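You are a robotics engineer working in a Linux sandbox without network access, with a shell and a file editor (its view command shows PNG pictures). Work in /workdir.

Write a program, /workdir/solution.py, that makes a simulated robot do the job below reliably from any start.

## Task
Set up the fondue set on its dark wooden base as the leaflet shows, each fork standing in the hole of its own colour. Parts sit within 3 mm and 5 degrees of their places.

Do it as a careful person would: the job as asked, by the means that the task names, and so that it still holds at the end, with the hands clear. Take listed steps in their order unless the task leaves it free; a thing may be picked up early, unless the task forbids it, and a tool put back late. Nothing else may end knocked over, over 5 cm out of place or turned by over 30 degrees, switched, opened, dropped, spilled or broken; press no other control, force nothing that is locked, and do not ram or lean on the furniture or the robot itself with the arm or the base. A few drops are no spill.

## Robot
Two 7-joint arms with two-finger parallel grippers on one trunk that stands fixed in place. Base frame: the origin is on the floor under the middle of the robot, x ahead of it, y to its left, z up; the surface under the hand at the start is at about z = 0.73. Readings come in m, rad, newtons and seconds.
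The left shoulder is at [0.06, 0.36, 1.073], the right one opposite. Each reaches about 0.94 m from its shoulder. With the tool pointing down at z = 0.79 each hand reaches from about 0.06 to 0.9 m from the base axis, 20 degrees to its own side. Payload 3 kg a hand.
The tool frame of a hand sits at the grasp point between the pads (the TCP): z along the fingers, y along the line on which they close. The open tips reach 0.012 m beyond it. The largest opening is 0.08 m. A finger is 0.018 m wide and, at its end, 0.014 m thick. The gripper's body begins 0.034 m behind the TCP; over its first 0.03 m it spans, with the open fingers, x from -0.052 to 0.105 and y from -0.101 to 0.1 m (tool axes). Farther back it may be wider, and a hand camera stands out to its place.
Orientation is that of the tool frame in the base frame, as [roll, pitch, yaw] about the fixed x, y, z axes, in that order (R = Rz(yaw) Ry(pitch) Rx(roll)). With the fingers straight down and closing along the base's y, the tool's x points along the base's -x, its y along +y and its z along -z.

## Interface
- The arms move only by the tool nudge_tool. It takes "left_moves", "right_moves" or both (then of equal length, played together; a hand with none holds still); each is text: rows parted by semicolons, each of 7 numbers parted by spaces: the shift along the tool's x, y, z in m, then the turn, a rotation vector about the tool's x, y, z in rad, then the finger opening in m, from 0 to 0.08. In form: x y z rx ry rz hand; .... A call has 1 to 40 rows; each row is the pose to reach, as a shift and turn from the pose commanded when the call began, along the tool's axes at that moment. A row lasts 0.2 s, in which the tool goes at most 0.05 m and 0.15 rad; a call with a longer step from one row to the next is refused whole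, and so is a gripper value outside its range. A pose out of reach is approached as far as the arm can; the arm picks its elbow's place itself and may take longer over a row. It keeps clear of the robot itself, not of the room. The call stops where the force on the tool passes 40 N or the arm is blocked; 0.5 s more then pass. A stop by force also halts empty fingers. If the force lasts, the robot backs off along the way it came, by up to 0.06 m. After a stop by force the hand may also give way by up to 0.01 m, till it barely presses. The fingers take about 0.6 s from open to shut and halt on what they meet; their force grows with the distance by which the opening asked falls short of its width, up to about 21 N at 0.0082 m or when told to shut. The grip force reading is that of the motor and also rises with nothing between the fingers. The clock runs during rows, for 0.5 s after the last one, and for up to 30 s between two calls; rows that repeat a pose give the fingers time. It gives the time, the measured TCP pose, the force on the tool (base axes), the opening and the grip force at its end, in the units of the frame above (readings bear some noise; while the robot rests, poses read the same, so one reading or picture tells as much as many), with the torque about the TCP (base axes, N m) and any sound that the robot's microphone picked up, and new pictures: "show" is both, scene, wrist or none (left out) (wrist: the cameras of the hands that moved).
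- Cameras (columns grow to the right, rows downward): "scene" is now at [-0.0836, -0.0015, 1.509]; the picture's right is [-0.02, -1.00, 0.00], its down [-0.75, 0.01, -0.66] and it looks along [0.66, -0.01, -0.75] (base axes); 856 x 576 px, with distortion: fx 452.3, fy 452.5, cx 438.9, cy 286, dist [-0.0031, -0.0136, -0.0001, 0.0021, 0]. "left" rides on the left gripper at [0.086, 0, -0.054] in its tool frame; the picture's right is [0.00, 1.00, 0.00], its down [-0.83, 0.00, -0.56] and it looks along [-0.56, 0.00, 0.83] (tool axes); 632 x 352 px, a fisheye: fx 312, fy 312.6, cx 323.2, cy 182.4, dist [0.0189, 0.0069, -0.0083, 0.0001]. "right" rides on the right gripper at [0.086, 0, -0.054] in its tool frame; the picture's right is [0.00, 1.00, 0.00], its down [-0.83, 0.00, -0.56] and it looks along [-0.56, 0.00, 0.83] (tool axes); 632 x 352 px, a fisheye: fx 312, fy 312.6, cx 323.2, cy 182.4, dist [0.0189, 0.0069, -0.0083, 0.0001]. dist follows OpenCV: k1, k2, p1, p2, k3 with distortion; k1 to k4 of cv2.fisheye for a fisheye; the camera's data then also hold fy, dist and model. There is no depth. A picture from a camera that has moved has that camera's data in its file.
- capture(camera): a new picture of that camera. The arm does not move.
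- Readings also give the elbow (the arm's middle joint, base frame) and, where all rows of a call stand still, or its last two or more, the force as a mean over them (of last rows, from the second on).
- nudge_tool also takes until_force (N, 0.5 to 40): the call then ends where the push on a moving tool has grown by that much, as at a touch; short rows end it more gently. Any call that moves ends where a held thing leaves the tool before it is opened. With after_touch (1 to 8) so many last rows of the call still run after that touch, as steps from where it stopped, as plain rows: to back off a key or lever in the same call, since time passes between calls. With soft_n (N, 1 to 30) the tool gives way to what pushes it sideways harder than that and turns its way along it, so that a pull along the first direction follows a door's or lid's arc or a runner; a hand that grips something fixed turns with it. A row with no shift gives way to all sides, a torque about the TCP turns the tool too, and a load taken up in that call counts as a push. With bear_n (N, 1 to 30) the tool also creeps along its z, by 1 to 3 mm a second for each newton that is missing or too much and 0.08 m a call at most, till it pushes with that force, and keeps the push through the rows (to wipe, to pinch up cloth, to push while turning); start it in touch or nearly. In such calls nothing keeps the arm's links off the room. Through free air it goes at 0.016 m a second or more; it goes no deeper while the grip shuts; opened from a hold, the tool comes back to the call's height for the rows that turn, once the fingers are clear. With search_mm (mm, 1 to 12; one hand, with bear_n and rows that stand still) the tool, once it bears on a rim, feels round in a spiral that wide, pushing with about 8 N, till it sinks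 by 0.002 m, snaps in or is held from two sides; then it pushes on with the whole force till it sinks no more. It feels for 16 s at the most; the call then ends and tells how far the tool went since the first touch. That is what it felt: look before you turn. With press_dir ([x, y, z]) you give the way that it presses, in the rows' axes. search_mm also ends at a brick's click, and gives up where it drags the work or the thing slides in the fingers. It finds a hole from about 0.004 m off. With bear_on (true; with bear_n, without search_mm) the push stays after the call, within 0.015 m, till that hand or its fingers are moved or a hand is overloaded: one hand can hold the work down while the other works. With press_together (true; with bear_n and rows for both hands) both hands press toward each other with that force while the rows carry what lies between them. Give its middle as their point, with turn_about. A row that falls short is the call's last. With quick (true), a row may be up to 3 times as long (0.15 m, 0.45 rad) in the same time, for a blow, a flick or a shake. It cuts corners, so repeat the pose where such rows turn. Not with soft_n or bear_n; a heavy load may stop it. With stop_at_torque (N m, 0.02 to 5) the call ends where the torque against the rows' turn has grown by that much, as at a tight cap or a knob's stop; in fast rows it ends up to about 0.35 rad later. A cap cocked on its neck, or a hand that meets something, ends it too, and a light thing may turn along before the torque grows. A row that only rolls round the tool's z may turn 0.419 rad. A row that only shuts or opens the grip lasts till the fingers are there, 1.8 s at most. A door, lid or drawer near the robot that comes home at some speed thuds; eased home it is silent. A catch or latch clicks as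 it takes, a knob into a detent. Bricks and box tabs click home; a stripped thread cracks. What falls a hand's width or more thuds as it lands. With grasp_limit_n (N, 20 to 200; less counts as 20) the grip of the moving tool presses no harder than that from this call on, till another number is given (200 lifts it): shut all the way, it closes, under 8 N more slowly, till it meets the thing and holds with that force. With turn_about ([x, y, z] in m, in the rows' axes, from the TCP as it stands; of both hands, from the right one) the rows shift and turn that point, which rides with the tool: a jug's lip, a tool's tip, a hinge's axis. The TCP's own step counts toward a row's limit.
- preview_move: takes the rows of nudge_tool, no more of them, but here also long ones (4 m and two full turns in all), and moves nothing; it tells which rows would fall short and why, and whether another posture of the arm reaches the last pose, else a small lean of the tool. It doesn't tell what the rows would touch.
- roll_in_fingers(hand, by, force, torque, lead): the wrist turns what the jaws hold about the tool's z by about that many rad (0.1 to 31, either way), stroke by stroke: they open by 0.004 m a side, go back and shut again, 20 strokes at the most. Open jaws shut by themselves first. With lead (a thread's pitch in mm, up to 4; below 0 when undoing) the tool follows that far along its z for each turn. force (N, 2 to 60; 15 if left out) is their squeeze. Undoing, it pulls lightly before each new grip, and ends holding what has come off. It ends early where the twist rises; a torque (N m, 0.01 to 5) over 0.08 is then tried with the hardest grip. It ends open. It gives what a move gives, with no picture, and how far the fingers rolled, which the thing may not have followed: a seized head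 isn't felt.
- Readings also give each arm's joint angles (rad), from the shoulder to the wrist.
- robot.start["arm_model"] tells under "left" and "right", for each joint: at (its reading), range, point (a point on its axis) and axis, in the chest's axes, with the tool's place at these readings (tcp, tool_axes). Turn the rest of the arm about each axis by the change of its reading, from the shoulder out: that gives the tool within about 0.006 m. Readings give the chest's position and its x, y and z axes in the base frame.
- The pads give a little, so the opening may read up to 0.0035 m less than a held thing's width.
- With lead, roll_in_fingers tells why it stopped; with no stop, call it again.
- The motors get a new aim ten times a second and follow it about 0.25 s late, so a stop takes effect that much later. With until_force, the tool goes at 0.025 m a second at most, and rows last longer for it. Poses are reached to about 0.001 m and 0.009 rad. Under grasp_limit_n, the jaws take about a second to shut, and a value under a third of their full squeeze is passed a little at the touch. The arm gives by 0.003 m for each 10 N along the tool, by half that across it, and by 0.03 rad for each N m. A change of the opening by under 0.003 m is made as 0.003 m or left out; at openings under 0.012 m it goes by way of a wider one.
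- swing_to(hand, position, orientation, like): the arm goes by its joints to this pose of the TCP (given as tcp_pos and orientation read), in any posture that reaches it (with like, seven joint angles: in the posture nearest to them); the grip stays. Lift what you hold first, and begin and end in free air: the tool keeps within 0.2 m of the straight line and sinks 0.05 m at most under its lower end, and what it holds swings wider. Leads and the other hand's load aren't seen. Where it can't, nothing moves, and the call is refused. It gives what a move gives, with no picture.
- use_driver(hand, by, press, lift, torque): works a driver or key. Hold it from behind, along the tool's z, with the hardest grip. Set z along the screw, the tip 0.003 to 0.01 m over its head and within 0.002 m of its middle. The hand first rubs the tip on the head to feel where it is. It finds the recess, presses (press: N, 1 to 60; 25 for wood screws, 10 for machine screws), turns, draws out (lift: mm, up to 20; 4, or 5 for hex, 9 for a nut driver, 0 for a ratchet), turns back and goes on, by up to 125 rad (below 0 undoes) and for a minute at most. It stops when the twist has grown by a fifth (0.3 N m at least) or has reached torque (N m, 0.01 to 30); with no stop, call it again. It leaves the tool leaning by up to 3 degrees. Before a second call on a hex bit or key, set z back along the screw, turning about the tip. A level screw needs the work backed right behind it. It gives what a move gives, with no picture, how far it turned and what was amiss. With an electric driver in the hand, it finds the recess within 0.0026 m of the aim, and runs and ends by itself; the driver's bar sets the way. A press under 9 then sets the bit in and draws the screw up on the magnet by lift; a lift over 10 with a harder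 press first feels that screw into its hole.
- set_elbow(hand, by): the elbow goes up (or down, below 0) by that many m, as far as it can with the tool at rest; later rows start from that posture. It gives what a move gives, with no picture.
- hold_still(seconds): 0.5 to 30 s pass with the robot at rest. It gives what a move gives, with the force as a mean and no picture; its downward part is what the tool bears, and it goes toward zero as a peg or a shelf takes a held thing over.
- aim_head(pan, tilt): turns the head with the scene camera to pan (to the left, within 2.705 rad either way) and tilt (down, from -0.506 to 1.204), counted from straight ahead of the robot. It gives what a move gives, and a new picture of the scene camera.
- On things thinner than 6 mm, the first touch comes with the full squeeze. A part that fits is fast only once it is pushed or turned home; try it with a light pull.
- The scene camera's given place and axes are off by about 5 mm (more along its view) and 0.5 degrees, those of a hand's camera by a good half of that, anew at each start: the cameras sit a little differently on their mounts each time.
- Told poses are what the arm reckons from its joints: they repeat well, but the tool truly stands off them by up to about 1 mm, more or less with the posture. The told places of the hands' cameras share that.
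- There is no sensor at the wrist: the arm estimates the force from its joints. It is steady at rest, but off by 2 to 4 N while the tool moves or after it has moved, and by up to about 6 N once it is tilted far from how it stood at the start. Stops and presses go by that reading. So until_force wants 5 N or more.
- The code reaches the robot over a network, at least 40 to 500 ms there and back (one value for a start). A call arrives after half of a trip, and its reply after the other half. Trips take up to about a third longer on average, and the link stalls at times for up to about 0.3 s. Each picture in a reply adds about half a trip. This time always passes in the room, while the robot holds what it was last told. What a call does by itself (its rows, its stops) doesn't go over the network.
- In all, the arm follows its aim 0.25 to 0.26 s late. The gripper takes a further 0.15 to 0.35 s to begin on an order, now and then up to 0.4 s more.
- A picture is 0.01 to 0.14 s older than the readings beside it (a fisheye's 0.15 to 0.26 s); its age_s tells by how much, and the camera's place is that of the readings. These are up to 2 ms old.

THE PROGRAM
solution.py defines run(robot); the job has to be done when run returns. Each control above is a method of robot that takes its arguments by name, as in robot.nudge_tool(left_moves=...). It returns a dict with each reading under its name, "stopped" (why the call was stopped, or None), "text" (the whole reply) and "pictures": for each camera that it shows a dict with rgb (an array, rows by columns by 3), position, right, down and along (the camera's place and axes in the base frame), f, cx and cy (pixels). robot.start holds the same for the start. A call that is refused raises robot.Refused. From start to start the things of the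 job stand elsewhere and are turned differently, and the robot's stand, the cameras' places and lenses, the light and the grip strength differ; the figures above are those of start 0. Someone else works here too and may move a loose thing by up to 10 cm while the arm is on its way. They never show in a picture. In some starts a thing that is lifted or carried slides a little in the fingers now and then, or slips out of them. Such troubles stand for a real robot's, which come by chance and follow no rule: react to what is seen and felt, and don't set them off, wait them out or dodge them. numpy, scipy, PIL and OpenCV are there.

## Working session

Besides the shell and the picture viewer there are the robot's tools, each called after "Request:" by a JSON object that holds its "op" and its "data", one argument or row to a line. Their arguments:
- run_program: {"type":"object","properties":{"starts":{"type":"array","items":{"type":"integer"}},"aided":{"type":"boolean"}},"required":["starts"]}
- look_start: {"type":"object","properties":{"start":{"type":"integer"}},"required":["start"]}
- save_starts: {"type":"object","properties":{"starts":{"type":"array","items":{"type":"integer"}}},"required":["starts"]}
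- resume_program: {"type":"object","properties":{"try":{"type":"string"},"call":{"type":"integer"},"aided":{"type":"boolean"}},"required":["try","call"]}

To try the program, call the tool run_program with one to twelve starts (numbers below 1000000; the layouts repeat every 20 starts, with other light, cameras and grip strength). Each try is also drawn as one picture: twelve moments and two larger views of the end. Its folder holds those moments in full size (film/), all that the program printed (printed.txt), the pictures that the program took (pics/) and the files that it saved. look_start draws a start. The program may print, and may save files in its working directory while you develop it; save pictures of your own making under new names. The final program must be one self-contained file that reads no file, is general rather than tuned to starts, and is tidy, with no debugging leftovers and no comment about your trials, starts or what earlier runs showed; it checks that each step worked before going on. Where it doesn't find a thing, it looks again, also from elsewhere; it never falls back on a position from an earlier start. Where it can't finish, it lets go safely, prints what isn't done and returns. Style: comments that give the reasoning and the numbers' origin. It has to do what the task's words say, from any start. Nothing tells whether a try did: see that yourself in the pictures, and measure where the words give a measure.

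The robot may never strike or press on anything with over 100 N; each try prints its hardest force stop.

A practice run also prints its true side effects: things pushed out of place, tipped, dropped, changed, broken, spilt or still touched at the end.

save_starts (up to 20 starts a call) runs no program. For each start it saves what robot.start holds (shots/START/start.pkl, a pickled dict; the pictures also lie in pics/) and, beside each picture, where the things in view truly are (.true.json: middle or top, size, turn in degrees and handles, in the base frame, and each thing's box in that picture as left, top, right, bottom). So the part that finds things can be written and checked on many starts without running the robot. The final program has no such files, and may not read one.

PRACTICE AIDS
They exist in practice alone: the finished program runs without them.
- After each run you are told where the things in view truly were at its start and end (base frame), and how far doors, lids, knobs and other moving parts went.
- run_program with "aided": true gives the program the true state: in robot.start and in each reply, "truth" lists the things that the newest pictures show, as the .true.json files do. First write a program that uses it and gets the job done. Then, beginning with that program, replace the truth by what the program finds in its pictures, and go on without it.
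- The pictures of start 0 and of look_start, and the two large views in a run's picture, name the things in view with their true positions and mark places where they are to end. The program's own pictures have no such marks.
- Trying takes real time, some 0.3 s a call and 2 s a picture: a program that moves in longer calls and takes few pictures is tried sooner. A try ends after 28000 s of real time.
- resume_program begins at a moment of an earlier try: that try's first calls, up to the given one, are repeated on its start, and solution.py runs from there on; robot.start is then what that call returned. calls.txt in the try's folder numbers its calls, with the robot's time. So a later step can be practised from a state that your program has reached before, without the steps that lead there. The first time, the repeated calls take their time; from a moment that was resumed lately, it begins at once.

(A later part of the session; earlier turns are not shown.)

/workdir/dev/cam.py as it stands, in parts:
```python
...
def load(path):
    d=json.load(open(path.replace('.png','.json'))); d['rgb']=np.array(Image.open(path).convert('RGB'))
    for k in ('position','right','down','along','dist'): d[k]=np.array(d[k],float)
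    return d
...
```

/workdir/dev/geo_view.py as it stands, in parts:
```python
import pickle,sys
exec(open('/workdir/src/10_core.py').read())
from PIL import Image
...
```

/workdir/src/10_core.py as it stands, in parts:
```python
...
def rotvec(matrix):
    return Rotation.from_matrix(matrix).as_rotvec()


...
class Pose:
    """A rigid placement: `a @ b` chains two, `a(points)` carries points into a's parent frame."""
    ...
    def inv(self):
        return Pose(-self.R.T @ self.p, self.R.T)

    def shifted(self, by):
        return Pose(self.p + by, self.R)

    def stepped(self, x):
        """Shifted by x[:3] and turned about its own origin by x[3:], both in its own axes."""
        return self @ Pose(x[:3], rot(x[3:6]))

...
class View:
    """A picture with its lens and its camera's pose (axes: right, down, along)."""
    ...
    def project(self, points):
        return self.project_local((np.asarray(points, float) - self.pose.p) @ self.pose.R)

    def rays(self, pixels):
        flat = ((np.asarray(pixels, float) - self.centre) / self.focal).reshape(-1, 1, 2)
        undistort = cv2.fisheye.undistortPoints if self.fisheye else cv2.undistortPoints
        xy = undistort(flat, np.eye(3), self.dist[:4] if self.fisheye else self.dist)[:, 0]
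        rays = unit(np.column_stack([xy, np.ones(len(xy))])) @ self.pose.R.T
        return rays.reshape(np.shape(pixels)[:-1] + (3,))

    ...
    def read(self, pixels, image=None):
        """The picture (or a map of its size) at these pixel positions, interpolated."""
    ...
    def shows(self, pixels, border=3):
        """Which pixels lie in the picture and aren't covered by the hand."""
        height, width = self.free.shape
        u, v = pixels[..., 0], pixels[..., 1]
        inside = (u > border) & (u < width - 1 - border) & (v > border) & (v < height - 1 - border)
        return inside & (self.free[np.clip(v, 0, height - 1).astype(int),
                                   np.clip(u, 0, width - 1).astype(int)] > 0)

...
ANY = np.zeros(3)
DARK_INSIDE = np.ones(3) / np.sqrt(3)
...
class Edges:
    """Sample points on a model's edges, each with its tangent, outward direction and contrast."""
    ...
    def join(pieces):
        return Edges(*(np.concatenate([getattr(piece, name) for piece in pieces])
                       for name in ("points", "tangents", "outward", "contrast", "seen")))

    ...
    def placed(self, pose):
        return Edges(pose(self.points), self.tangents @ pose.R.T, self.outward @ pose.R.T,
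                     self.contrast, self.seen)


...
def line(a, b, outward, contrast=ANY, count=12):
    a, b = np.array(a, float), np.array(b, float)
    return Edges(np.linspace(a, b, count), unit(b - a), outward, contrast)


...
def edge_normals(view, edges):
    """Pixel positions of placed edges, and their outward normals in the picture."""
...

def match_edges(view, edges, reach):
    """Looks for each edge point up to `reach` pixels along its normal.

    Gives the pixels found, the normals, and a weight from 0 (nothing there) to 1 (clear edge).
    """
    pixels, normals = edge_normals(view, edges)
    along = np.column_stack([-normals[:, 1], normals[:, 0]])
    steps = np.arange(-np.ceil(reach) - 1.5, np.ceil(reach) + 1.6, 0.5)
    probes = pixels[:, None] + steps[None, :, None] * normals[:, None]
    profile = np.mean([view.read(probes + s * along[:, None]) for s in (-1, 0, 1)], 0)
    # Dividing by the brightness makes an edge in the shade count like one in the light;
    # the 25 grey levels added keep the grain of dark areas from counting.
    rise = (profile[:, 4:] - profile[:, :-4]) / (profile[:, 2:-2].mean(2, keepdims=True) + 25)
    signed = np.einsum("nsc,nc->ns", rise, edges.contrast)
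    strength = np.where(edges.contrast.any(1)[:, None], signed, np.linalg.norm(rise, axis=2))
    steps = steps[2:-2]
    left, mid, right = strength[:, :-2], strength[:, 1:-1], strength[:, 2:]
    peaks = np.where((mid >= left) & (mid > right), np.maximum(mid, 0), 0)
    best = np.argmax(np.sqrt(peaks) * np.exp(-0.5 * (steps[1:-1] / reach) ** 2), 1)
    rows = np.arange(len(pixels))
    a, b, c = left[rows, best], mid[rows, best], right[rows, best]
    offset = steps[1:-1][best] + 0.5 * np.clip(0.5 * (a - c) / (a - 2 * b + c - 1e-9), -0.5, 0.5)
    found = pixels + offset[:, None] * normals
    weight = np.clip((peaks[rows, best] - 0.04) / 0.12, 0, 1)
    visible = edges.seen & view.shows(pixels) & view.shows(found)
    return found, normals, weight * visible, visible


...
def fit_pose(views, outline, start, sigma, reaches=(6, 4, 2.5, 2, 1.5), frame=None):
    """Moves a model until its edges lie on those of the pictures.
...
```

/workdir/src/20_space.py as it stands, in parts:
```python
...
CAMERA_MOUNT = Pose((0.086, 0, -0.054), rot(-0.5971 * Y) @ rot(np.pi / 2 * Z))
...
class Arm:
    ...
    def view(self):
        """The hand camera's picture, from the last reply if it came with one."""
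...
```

View /tmp/a.png

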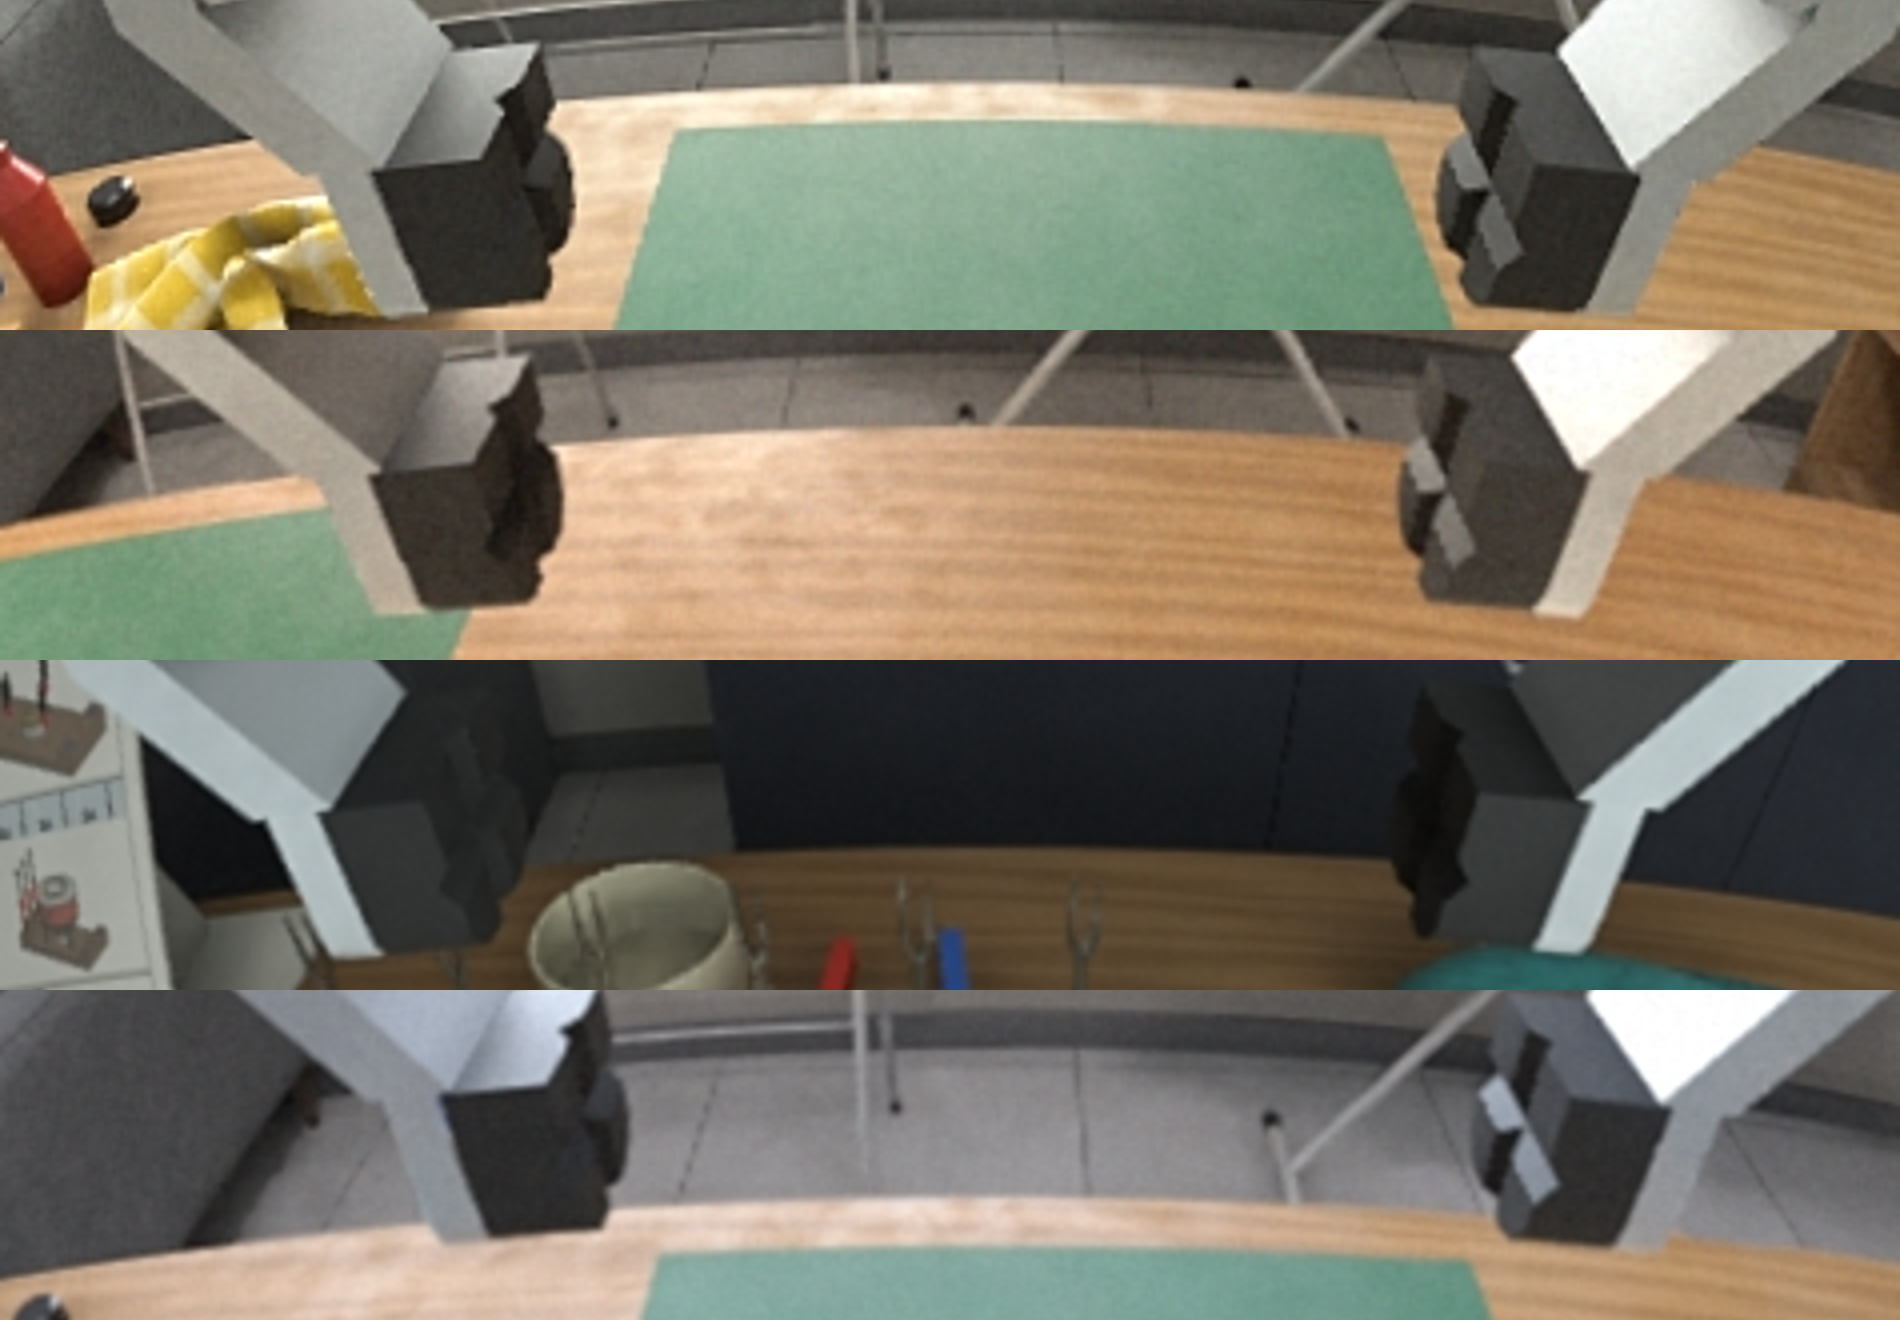

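View /tmp/b.png

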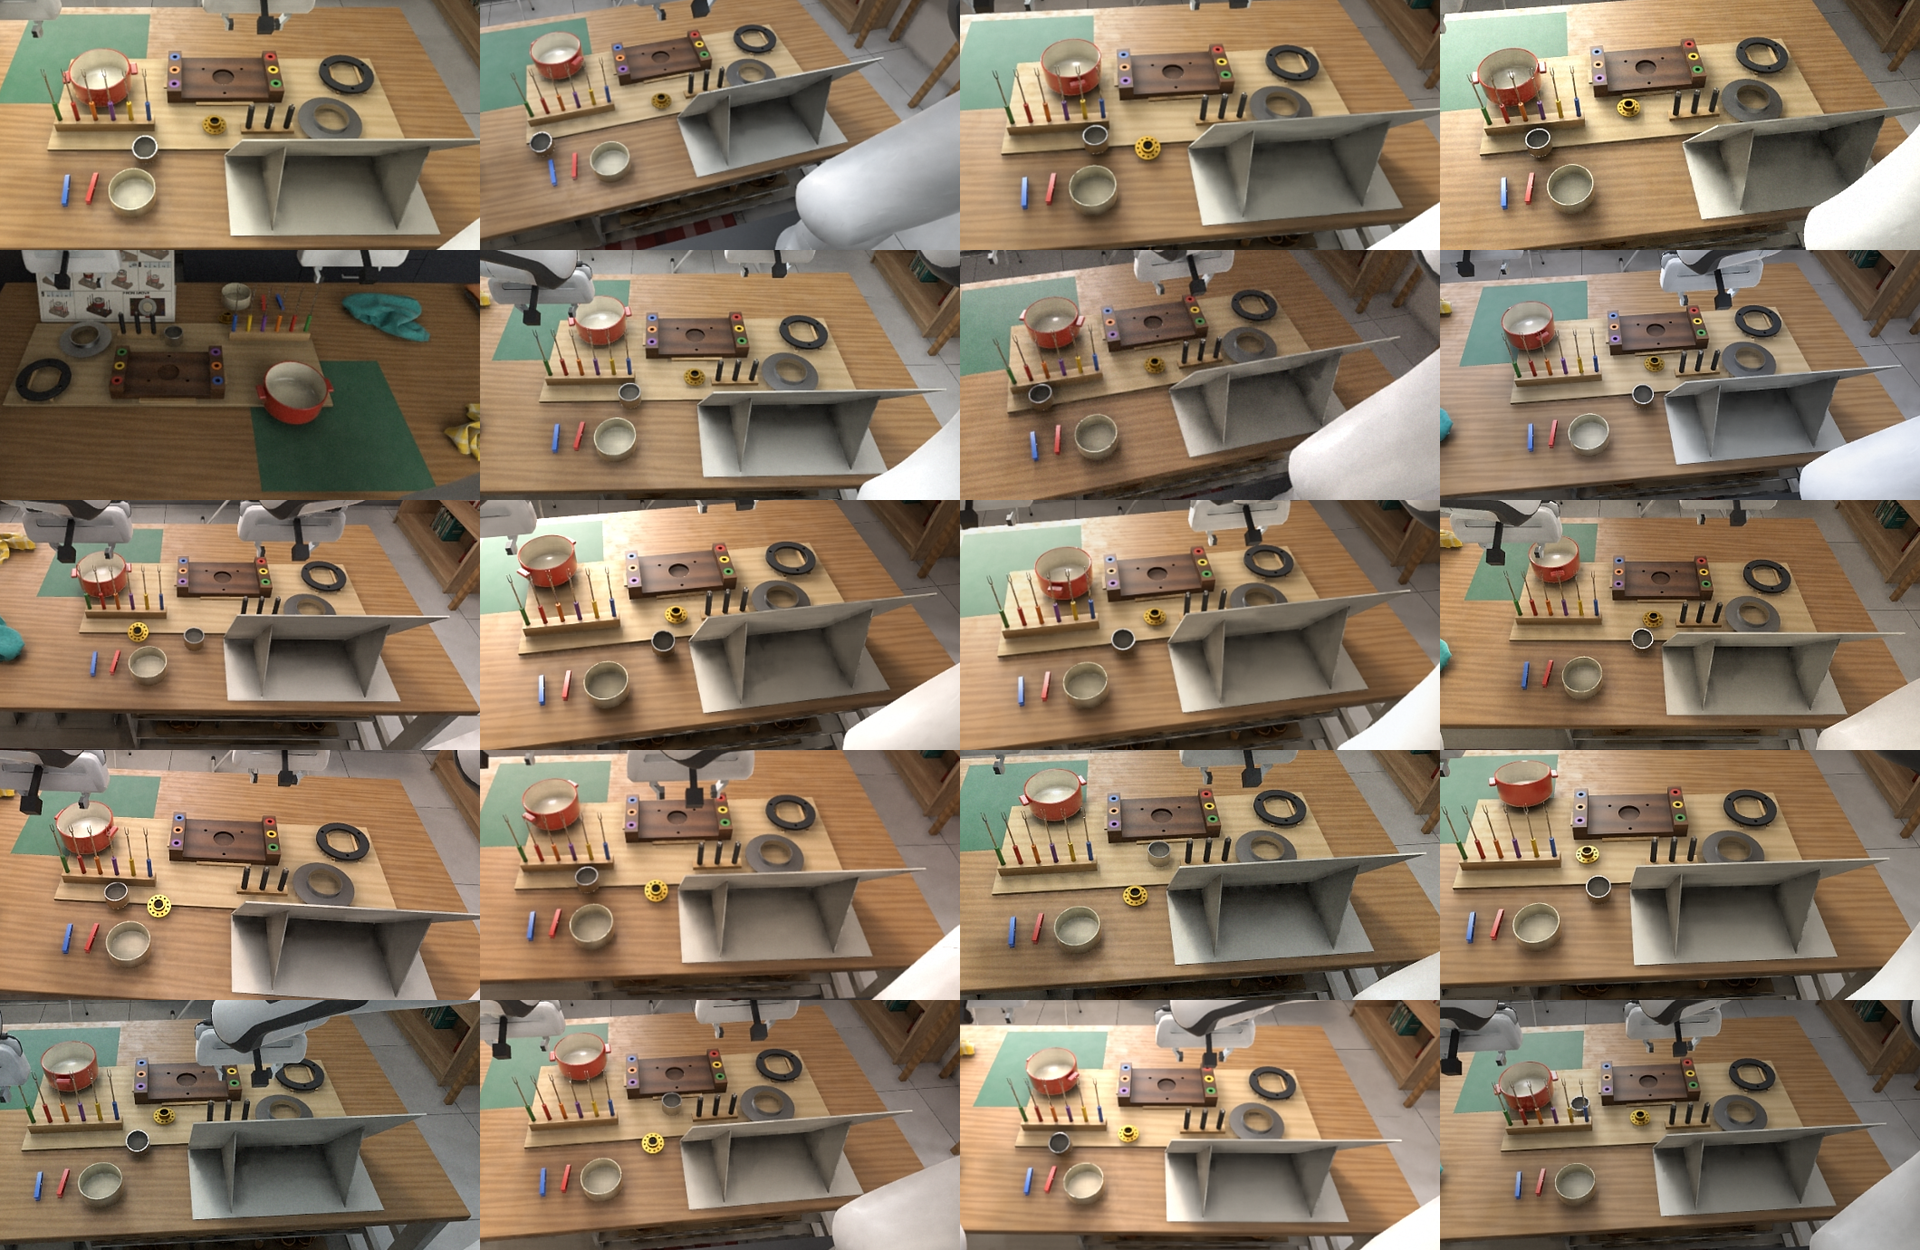

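```bash
cd /workdir && cat > dev/geo_fingers.py <<'E'
import pickle,sys
for f in ('10_core','20_space'): exec(open(f'/workdir/src/{f}.py').read())
def pads(g,half):
    xf,b,z0,z1,c,xb=g
    out=[]
    for s in (1,-1):
        P=lambda x,y,z:(x,s*(half+y),z)
        out+=[line(P(xf,b,z0+.002),P(xf,b,z1-.002),s*Y,DARK_INSIDE,14),
              line(P(xf-.002,b,z0),P(xb+.002,b,z0),s*Y,DARK_INSIDE,10),
              line(P(xf,.003,z1),P(xf,b-.001,z1),Z,DARK_INSIDE,8),
              line(P(xf,b+.001,z1),P(xf,c-.001,z1),Z,ANY,3),
              line(P(xf,.004,z0),P(xf,b-.001,z0),-Z,ANY,6),
              line(P(xf,c,z0+.004),P(xf,c,z1-.002),s*Y,ANY,10)]
    return Edges.join(out)
V=[]
for s in range(20):
    d=pickle.load(open(f'shots/{s}/start.pkl','rb'))
    for c in ('left','right'):
        v=View(d['pictures'][c]); v.pose=CAMERA_MOUNT; V.append((v,d[c+'_gripper_width']/2))
log=pickle.load(open('/workdir/runs/006_start0/log.pkl','rb'))
g=np.array([.00875,.0102,-.0062,.0118,.0137,-.00875])
def coarse(v,e):
    best=None
    for dx in np.arange(-.008,.0081,.002):
      for dy in np.arange(-.006,.0061,.002):
        for dz in np.arange(-.006,.0061,.003):
            f=match_edges(v,e.placed(Pose(CAMERA_MOUNT.R@[dy,dx,dz])),2); sc=f[2].sum()
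            if best is None or sc>best[0]: best=(sc,CAMERA_MOUNT.R@[dy,dx,dz])
    return Pose(best[1])
P=[coarse(v,pads(g,.04)) for v,h in V]
for it in range(4):
    F=[fit_pose([v],lambda e:pads(g,.04),p,[.003,.003,.003,.0001,.0001,.0001],(4,3,2,1.5)) for (v,h),p in zip(V,P)]
    P=[Pose(f.pose.p) for f in F]
    M=[match_edges(v,pads(g,.04).placed(p),2) for (v,h),p in zip(V,P)]
    def res(x):
        out=[]
        for i,((v,h),m) in enumerate(zip(V,M)):
            t=x[6+3*i:9+3*i]; out.append(m[2]*np.sum((v.project(pads(x[:6],.04).points+t)-m[0])*m[1],1))
        return np.concatenate(out+[x[6:]/.002*.3])
    r=least_squares(res,np.r_[g,np.ravel([p.p for p in P])],x_scale=1e-3,loss='soft_l1',f_scale=.4,max_nfev=8)
    g=r.x[:6]; T=r.x[6:].reshape(-1,3); P=[Pose(t) for t in T]
    print(np.round(g*1e3,2),'mean',np.round(T.mean(0)*1e3,2),'sd',np.round(T.std(0)*1e3,2),'rms',np.sqrt(np.mean(r.fun[:-120]**2)),'sup',np.round(np.percentile([f.support for f in F],[0,10,50]),2))
print(np.round(np.sqrt(np.diag(np.linalg.inv(r.jac.T@r.jac)))[:6]*.3e3,2))
print('start0 fingers->camera error', [np.round(-CAMERA_MOUNT.R.T@T[i]*1e3,2) for i in (0,1)])
print({k:np.round(v*1e3,2) for k,v in pickle.load(open('/tmp/mounts6.pkl','rb')).items()})
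from PIL import Image,ImageDraw
W=Image.new('RGB',(1900,660))
for k,i in enumerate((0,9)):
    v=V[i][0]; im=Image.fromarray(v.rgb.astype(np.uint8)).resize((632*4,352*4),Image.BICUBIC); D=ImageDraw.Draw(im)
    for u in v.project(pads(g,.04).placed(P[i]).points): x,y=(u+.5)*4; D.ellipse((x-1.5,y-1.5,x+1.5,y+1.5),fill=(0,255,0))
    W.paste(im.rotate(180).crop((240,60,2140,390)),(0,330*k))
W.save('/tmp/a.png')
E
python3 dev/geo_base.py; time python3 dev/geo_fingers.py
```

```text
right 48 mount [-1.35 -1.33 -4.42  0.17  0.17  0.55] base [-0.27 -0.25 -1.08 -2.36] geo [126.95  49.85  58.85  19.73] rms 0.14028721500414174 0.07723475387209078
[0.1  0.13 0.17 0.13 0.18 0.26]
sd [0.39 0.62 0.73 1.52 1.63 2.09 0.16 0.16 0.99 2.27 0.35 0.15 0.16 0.29]
left 22 mount [ 0.74  2.   -1.58 -0.89  0.97  1.82] base [ 0.05 -0.6   0.39  1.23] geo [126.47  49.75  58.98  19.28] rms 0.09950094084824133 0.06735465285649411
[0.08 0.07 0.05 0.08 0.14 0.12]
sd [0.93 0.97 0.76 2.87 3.   2.66 0.31 0.28 1.19 2.52 0.57 0.27 0.25 0.51]
[ 10.07   7.59  -8.02   9.04  10.88 -20.08] mean [-0.11  0.73 -0.03] sd [3.17 2.33 2.1 ] rms 0.4334886210637076 sup [0.31 0.37 0.47]
[ 13.82   5.16 -10.3    5.7    8.15 -33.  ] mean [ 0.14  0.67 -0.06] sd [3.01 2.2  2.  ] rms 0.45089167221199317 sup [0.29 0.37 0.46]
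[ 19.36   1.81 -13.56   1.02   4.37 -69.09] mean [ 0.11  0.59 -0.04] sd [2.75 2.02 1.9 ] rms 0.43250748031401176 sup [0.36 0.38 0.48]
[  29.04   -4.28  -19.46   -6.94   -2.06 -101.14] mean [ 0.1   0.51 -0.05] sd [2.36 1.73 1.64] rms 0.3981132200627691 sup [0.31 0.37 0.44]
[ 1.56  0.94  0.99  1.3   0.99 17.22]
start0 fingers->camera error [array([1.54, 3.11, 0.19]), array([-2.8 , -1.09, -2.88])]
{'right': array([-1.35, -1.33, -4.42,  0.17,  0.17,  0.55]), 'left': array([ 0.74,  2.  , -1.58, -0.89,  0.97,  1.82])}
real	0m44.611s
user	0m48.767s
sys	0m0.252s
```

View /tmp/a.png

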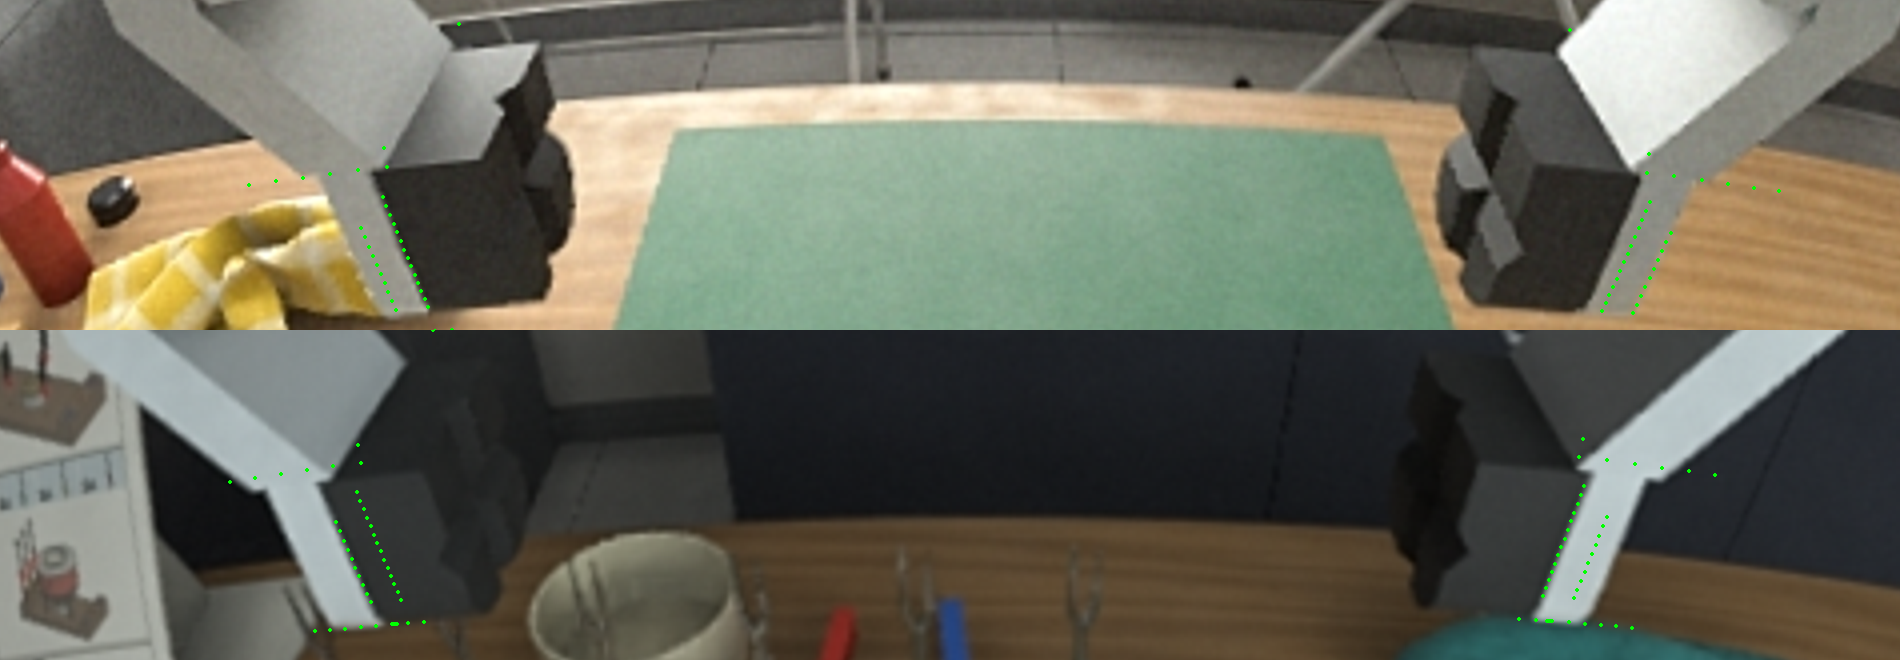

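```bash
cd /workdir && python3 - <<'E'
s=open('dev/geo_fingers.py').read()
s=s.replace("xf,b,z0,z1,c,xb=g","xf,b,z0,z1,c,xb=g; xf=.00875; xb=-xf").replace("return np.concatenate(out+[x[6:]/.002*.3])","return np.concatenate(out+[(x[[0,5]]-g[[0,5]])*1e3,x[6:]/.002*.3])").replace("g=np.array([.00875,.0102,-.0062,.0118,.0137,-.00875])","g=np.array([.00875,.009,-.0070,.0105,.0125,-.00875])")
open('dev/geo_fingers.py','w').write(s)
E
python3 dev/geo_fingers.py
```

```text
[ 8.75  7.77 -7.26  9.74 11.02 -8.75] mean [0.19 0.59 0.06] sd [2.68 2.41 2.28] rms 0.43955102053825523 sup [0.33 0.4  0.46]
[ 8.75  7.72 -7.28  9.62 10.9  -8.75] mean [0.31 0.58 0.05] sd [2.67 2.4  2.26] rms 0.4483256915455782 sup [0.35 0.39 0.48]
[ 8.75  7.74 -7.25  9.6  10.86 -8.75] mean [0.33 0.57 0.06] sd [2.68 2.4  2.26] rms 0.4472541736387954 sup [0.31 0.4  0.48]
[ 8.75  7.77 -7.19  9.6  10.83 -8.75] mean [0.33 0.56 0.06] sd [2.69 2.4  2.26] rms 0.43833278548695637 sup [0.31 0.4  0.48]
[0.3  0.26 0.49 0.54 0.28 0.3 ]
start0 fingers->camera error [array([ 1.18,  4.74, -1.12]), array([-1.19, -0.66, -1.74])]
{'right': array([-1.35, -1.33, -4.42,  0.17,  0.17,  0.55]), 'left': array([ 0.74,  2.  , -1.58, -0.89,  0.97,  1.82])}
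```

View /tmp/a.png

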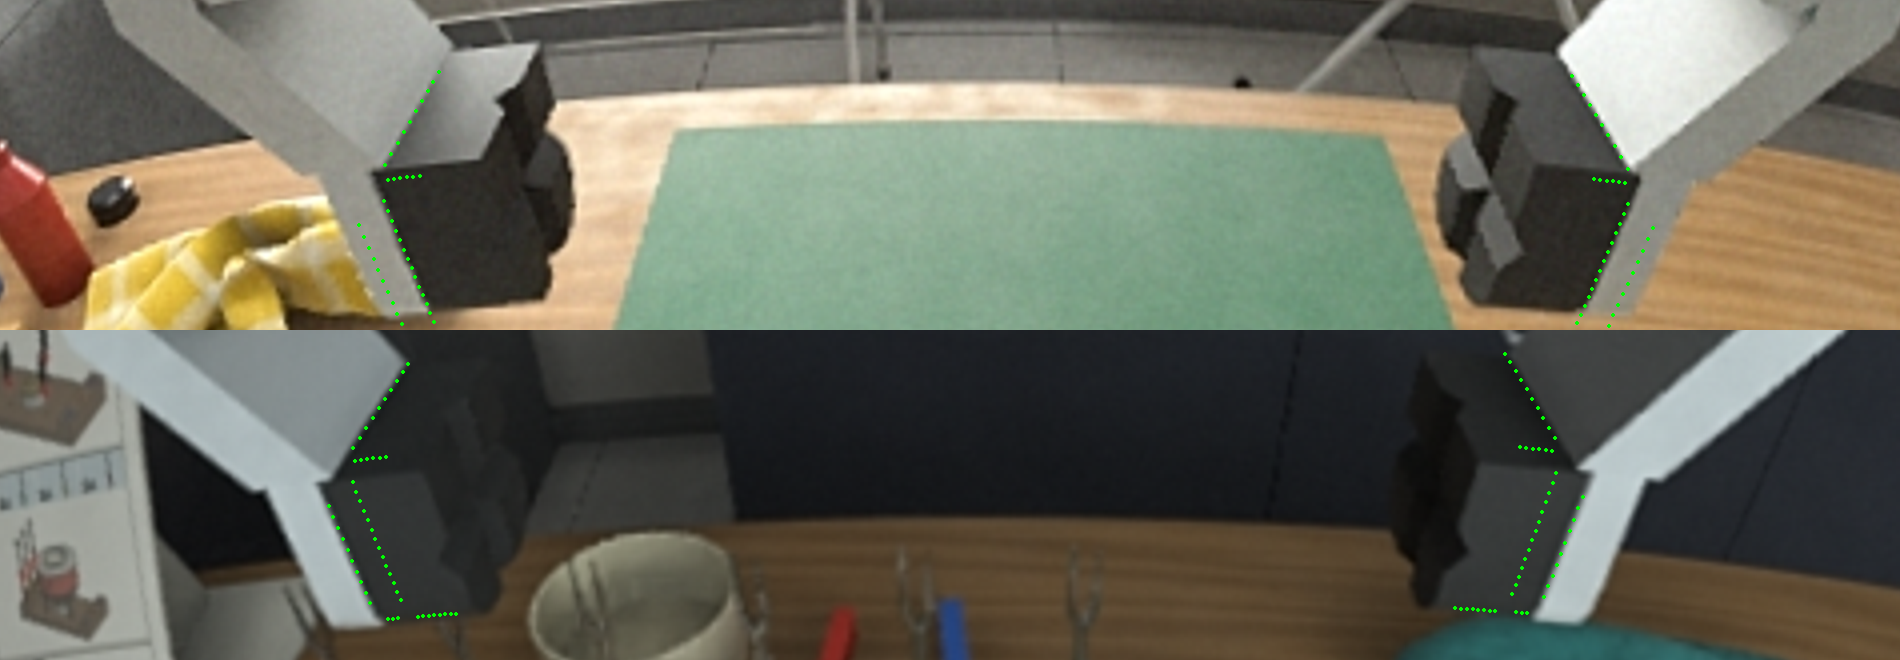

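```bash
cd /workdir && cat > /tmp/g.py <<'E'
import pickle
for f in ('10_core','20_space'): exec(open(f'/workdir/src/{f}.py').read())
d=pickle.load(open('shots/0/start.pkl','rb')); M=pickle.load(open('/tmp/mounts6.pkl','rb'))
def bp(v,u,x):
    px=np.array([631-((u[0]+240)/4-.5),351-((u[1]+60)/4-.5)]); r=v.rays(px); return np.round((v.pose.p+r*(x-v.pose.p[0])/r[0])*1e3,1)
v=View(d['pictures']['left']); v.pose=CAMERA_MOUNT.stepped(M['left'])
for n,u in dict(to=(375,172),bo=(428,312),ti=(485,160),bi=(548,298),sb=(385,315),st=(325,175),to2=(1640,175),bo2=(1588,312),ti2=(1533,168),sb2=(1635,315),st2=(1693,183)).items(): print(n,bp(v,u,.00875))
for u in ((447,50),(1562,53)): print(bp(v,u,-.00875))
v=View(d['pictures']['right']); v.pose=CAMERA_MOUNT.stepped(M['right'])
for n,u in dict(to=(372,146),bo=(424,279),sb=(378,283),st=(322,148),to2=(1588,143),bo2=(1535,277),sb2=(1582,284),st2=(1643,150)).items(): print(n,bp(v,u,.00875))
for u in ((448,30),(1513,27)): print(bp(v,u,-.00875))
E
python3 /tmp/g.py
```

```text
to [ 8.7 48.7 -5.4]
bo [ 8.7 49.1  9.6]
ti [ 8.7 39.1 -5.4]
bi [ 8.7 37.7  9. ]
sb [ 8.7 53.3  9.5]
st [ 8.7 53.2 -5.7]
to2 [  8.7 -49.8  -5.2]
bo2 [  8.7 -50.4   9.6]
ti2 [  8.7 -40.5  -4.7]
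sb2 [  8.7 -55.1   9.5]
st2 [  8.7 -54.9  -5.1]
[-8.7 48.2 -5.9]
[ -8.7 -49.   -5.7]
to [ 8.8 48.7 -5.3]
bo [ 8.8 48.8  9.2]
sb [ 8.8 53.5  9.2]
st [ 8.8 53.3 -5.8]
to2 [  8.8 -49.   -5.3]
bo2 [  8.8 -48.8   9.3]
sb2 [  8.8 -53.6   9.7]
st2 [  8.8 -54.2  -5.2]
[-8.8 47.7 -5.9]
[ -8.8 -47.9  -5.8]
```

```bash
cd /workdir && python3 - <<'E'
s=open('dev/geo_fingers.py').read()
s=s.replace("g=np.array([.00875,.009,-.0070,.0105,.0125,-.00875])","g=np.array([.00875,.009,-.0053,.0094,.0137,-.0007])").replace("xf=.00875; xb=-xf","xf=.00875; d=xb; xb=-xf").replace("line(P(xf-.002,b,z0),P(xb+.002,b,z0)","line(P(xf-.002,b+d,z0),P(xb+.002,b+d,z0)").replace("(x[[0,5]]-g[[0,5]])*1e3","(x[[0]]-g[[0]])*1e3").replace("P(xf,.003,z1)","P(xf,.001,z1)").replace("P(xf,.004,z0)","P(xf,.002,z0)")
open('dev/geo_fingers.py','w').write(s)
E
python3 dev/geo_fingers.py
```

```text
[ 8.75  8.26 -5.82  8.78 13.32 -0.91] mean [ 0.36 -0.29  0.01] sd [2.73 2.53 2.21] rms 0.5023554939543342 sup [0.42 0.51 0.62]
[ 8.75  8.18 -5.85  8.76 13.24 -0.93] mean [ 0.42 -0.33 -0.  ] sd [2.71 2.53 2.23] rms 0.5051669150155759 sup [0.45 0.57 0.75]
[ 8.75  8.18 -5.85  8.76 13.24 -0.94] mean [ 0.41 -0.33 -0.  ] sd [2.71 2.53 2.23] rms 0.5044820934718482 sup [0.46 0.57 0.75]
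[ 8.75  8.18 -5.85  8.76 13.24 -0.94] mean [ 0.41 -0.32 -0.  ] sd [2.71 2.53 2.23] rms 0.5048391939879812 sup [0.46 0.57 0.75]
[0.3  0.27 0.49 0.54 0.29 0.02]
start0 fingers->camera error [array([1.15, 3.2 , 0.05]), array([-1.23, -0.42, -3.38])]
{'right': array([-1.35, -1.33, -4.42,  0.17,  0.17,  0.55]), 'left': array([ 0.74,  2.  , -1.58, -0.89,  0.97,  1.82])}
```

View /tmp/a.png

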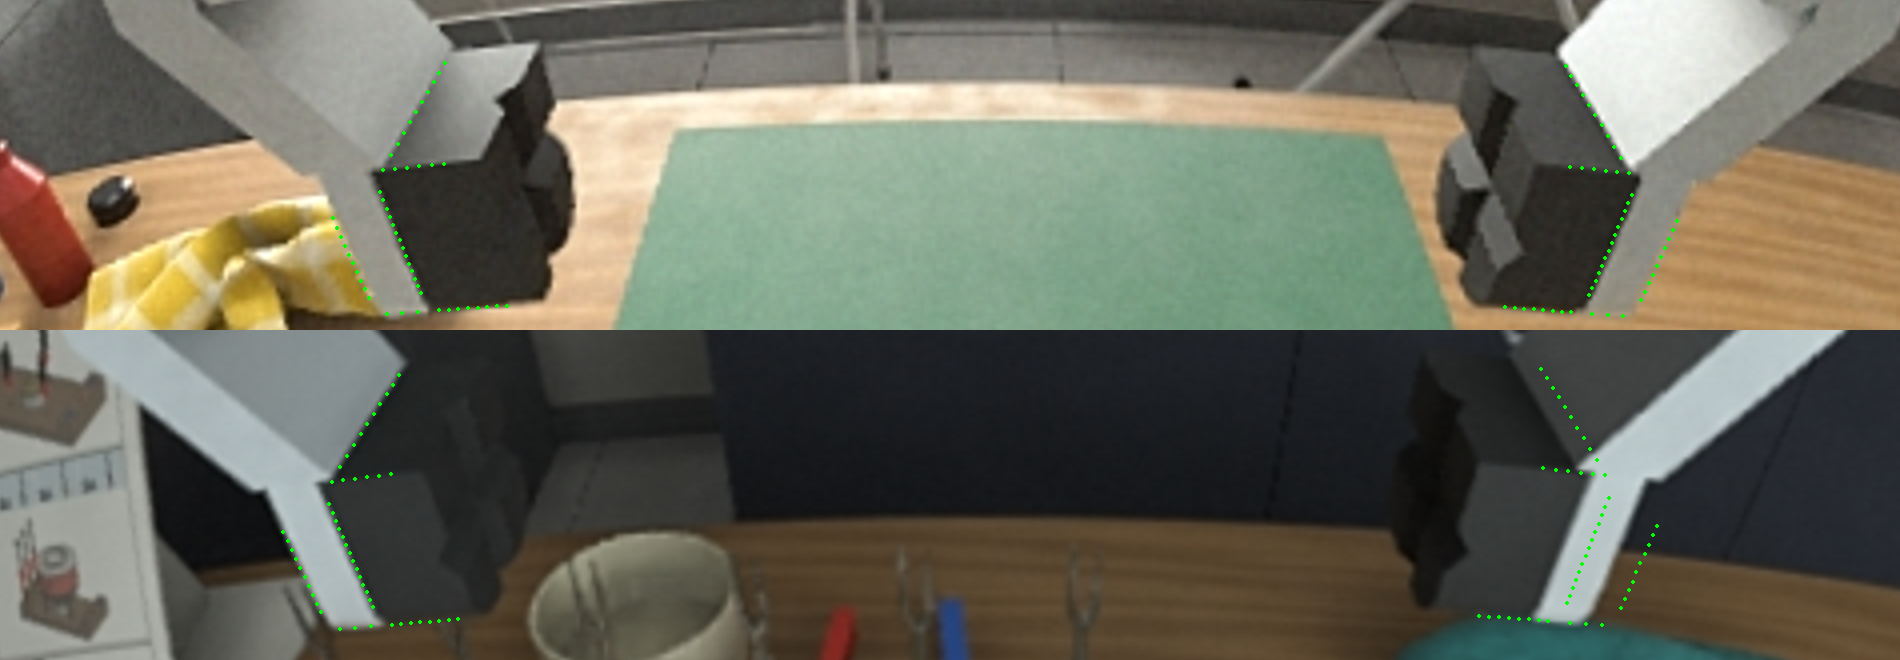

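```bash
cd /workdir && python3 - <<'E'
s=open('src/10_core.py').read()
old=s[s.index("def match_edges"):s.index("    steps = steps[2:-2]")]
new='''def edge_strength(inner, outer, contrast):
    """How clearly the colours on the two sides (..., points, 3) make the expected edge.

    Dividing by the brightness makes an edge in the shade count like one in the light; the 25
    grey levels added keep the grain of dark areas from counting.
    """
    rise = (outer - inner) / ((outer + inner).mean(-1, keepdims=True) / 2 + 25)
    return np.where(contrast.any(-1), np.sum(rise * contrast, -1), np.linalg.norm(rise, axis=-1))


def score_edges(view, edges, points, gap=1.5):
    """Share of the placed edges that show in the picture, for many sets of their points
    (..., n, 3) that differ too little to change the edges' directions."""
    _, normals = edge_normals(view, edges)
    pixels = view.project(points)
    strength = edge_strength(view.read(pixels - gap * normals), view.read(pixels + gap * normals),
                             edges.contrast)
    found = np.tanh(np.maximum(strength, 0) / 0.4) * view.shows(pixels) * edges.seen
    return found.sum(-1) / max(edges.seen.sum(), 1)


def grid(*spans):
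    """All points of a grid about zero; each span is (half of its length, step)."""
    ticks = [np.arange(-round(half / step), round(half / step) + 1) * step for half, step in spans]
    return np.stack(np.meshgrid(*ticks), -1).reshape(-1, len(spans))


def best_shift(view, outline, start, shifts, gap=1.5):
    """The pose, among `start` moved by each of `shifts`, whose outline the picture shows best."""
    edges = outline(start.inv()(view.pose.p)).placed(start)
    scores = np.concatenate([score_edges(view, edges, edges.points + some[:, None], gap)
                             for some in np.array_split(shifts, len(shifts) // 1000 + 1)])
    return start.shifted(shifts[np.argmax(scores)])


def match_edges(view, edges, reach):
    """Looks for each edge point up to `reach` pixels along its normal.

    Gives the pixels found, the normals, a weight from 0 (nothing there) to 1 (clear edge), and
    which points were in sight.
    """
    pixels, normals = edge_normals(view, edges)
    along = np.column_stack([-normals[:, 1], normals[:, 0]])
    steps = np.arange(-np.ceil(reach) - 1.5, np.ceil(reach) + 1.6, 0.5)
    probes = pixels[:, None] + steps[None, :, None] * normals[:, None]
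    profile = np.mean([view.read(probes + s * along[:, None]) for s in (-1, 0, 1)], 0)
    strength = edge_strength(profile[:, :-4], profile[:, 4:], edges.contrast[:, None])
'''
s=s.replace(old,new)
open('src/10_core.py','w').write(s)
s=open('dev/geo_fingers.py').read()
a=s.index("def coarse"); b=s.index("for it in range")
s=s[:a]+"P=[best_shift(v,lambda e:pads(g,.04),Pose(),grid((.008,.0007),(.008,.0007),(.012,.001))@CAMERA_MOUNT.R.T,2) for v,h in V]\n"+s[b:]
s=s.replace("g=np.array([.00875,.009,-.0053,.0094,.0137,-.0007])","g=np.array([.00875,.0086,-.0056,.009,.0135,-.0009])")
s=s.replace("[.003,.003,.003,.0001,.0001,.0001],(4,3,2,1.5))","[.003,.003,.003,.004,.004,.004],(2.5,2,1.5),frame=Pose(p.p)@CAMERA_MOUNT)").replace("P=[Pose(f.pose.p) for f in F]","P=[f.pose for f in F]").replace("pads(x[:6],.04).points+t","P[i](pads(x[:6],.04).points)-P[i].p+t").replace("P=[Pose(t) for t in T]","P=[Pose(t,p.R) for t,p in zip(T,P)]").replace("range(4)","range(3)")
s+="\nE=np.array([np.r_[(e:=CAMERA_MOUNT.inv()@p.inv()@CAMERA_MOUNT).p,rotvec(e.R)] for p in P]); print(np.round(E.mean(0)*1e3,2),np.round(E.std(0)*1e3,2),np.round(np.abs(E).max(0)*1e3,2)); print(np.round(E[:2]*1e3,2))\n"
open('dev/geo_fingers.py','w').write(s)
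E
time python3 dev/geo_fingers.py
```

```text
[ 8.75  9.07 -5.89  8.87 14.08 -0.9 ] mean [0.23 0.22 0.12] sd [2.42 1.85 2.18] rms 0.3863869954041144 sup [0.64 0.78 0.88]
[ 8.75  9.07 -5.88  8.87 14.09 -0.9 ] mean [0.22 0.22 0.12] sd [2.42 1.85 2.18] rms 0.38472037382599367 sup [0.64 0.8  0.87]
[ 8.75  9.07 -5.88  8.87 14.09 -0.9 ] mean [0.22 0.22 0.12] sd [2.42 1.85 2.18] rms 0.3851609684831512 sup [0.65 0.8  0.88]
[0.3  0.27 0.48 0.53 0.29 0.01]
start0 fingers->camera error [array([ 1.22,  2.7 , -1.39]), array([-1.27, -0.98, -4.89])]
{'right': array([-1.35, -1.33, -4.42,  0.17,  0.17,  0.55]), 'left': array([ 0.74,  2.  , -1.58, -0.89,  0.97,  1.82])}
[-0.21  0.26  0.02  0.12 -0.48 -0.87] [1.87 1.57 2.86 0.53 1.2  2.56] [5.72 3.12 5.77 1.05 2.99 6.  ]
[[ 1.39  2.68 -1.38 -0.19 -1.85 -0.17]
 [-1.29 -0.97 -4.89  0.05 -0.33 -1.19]]
real	0m37.545s
user	0m39.193s
sys	0m1.504s
```

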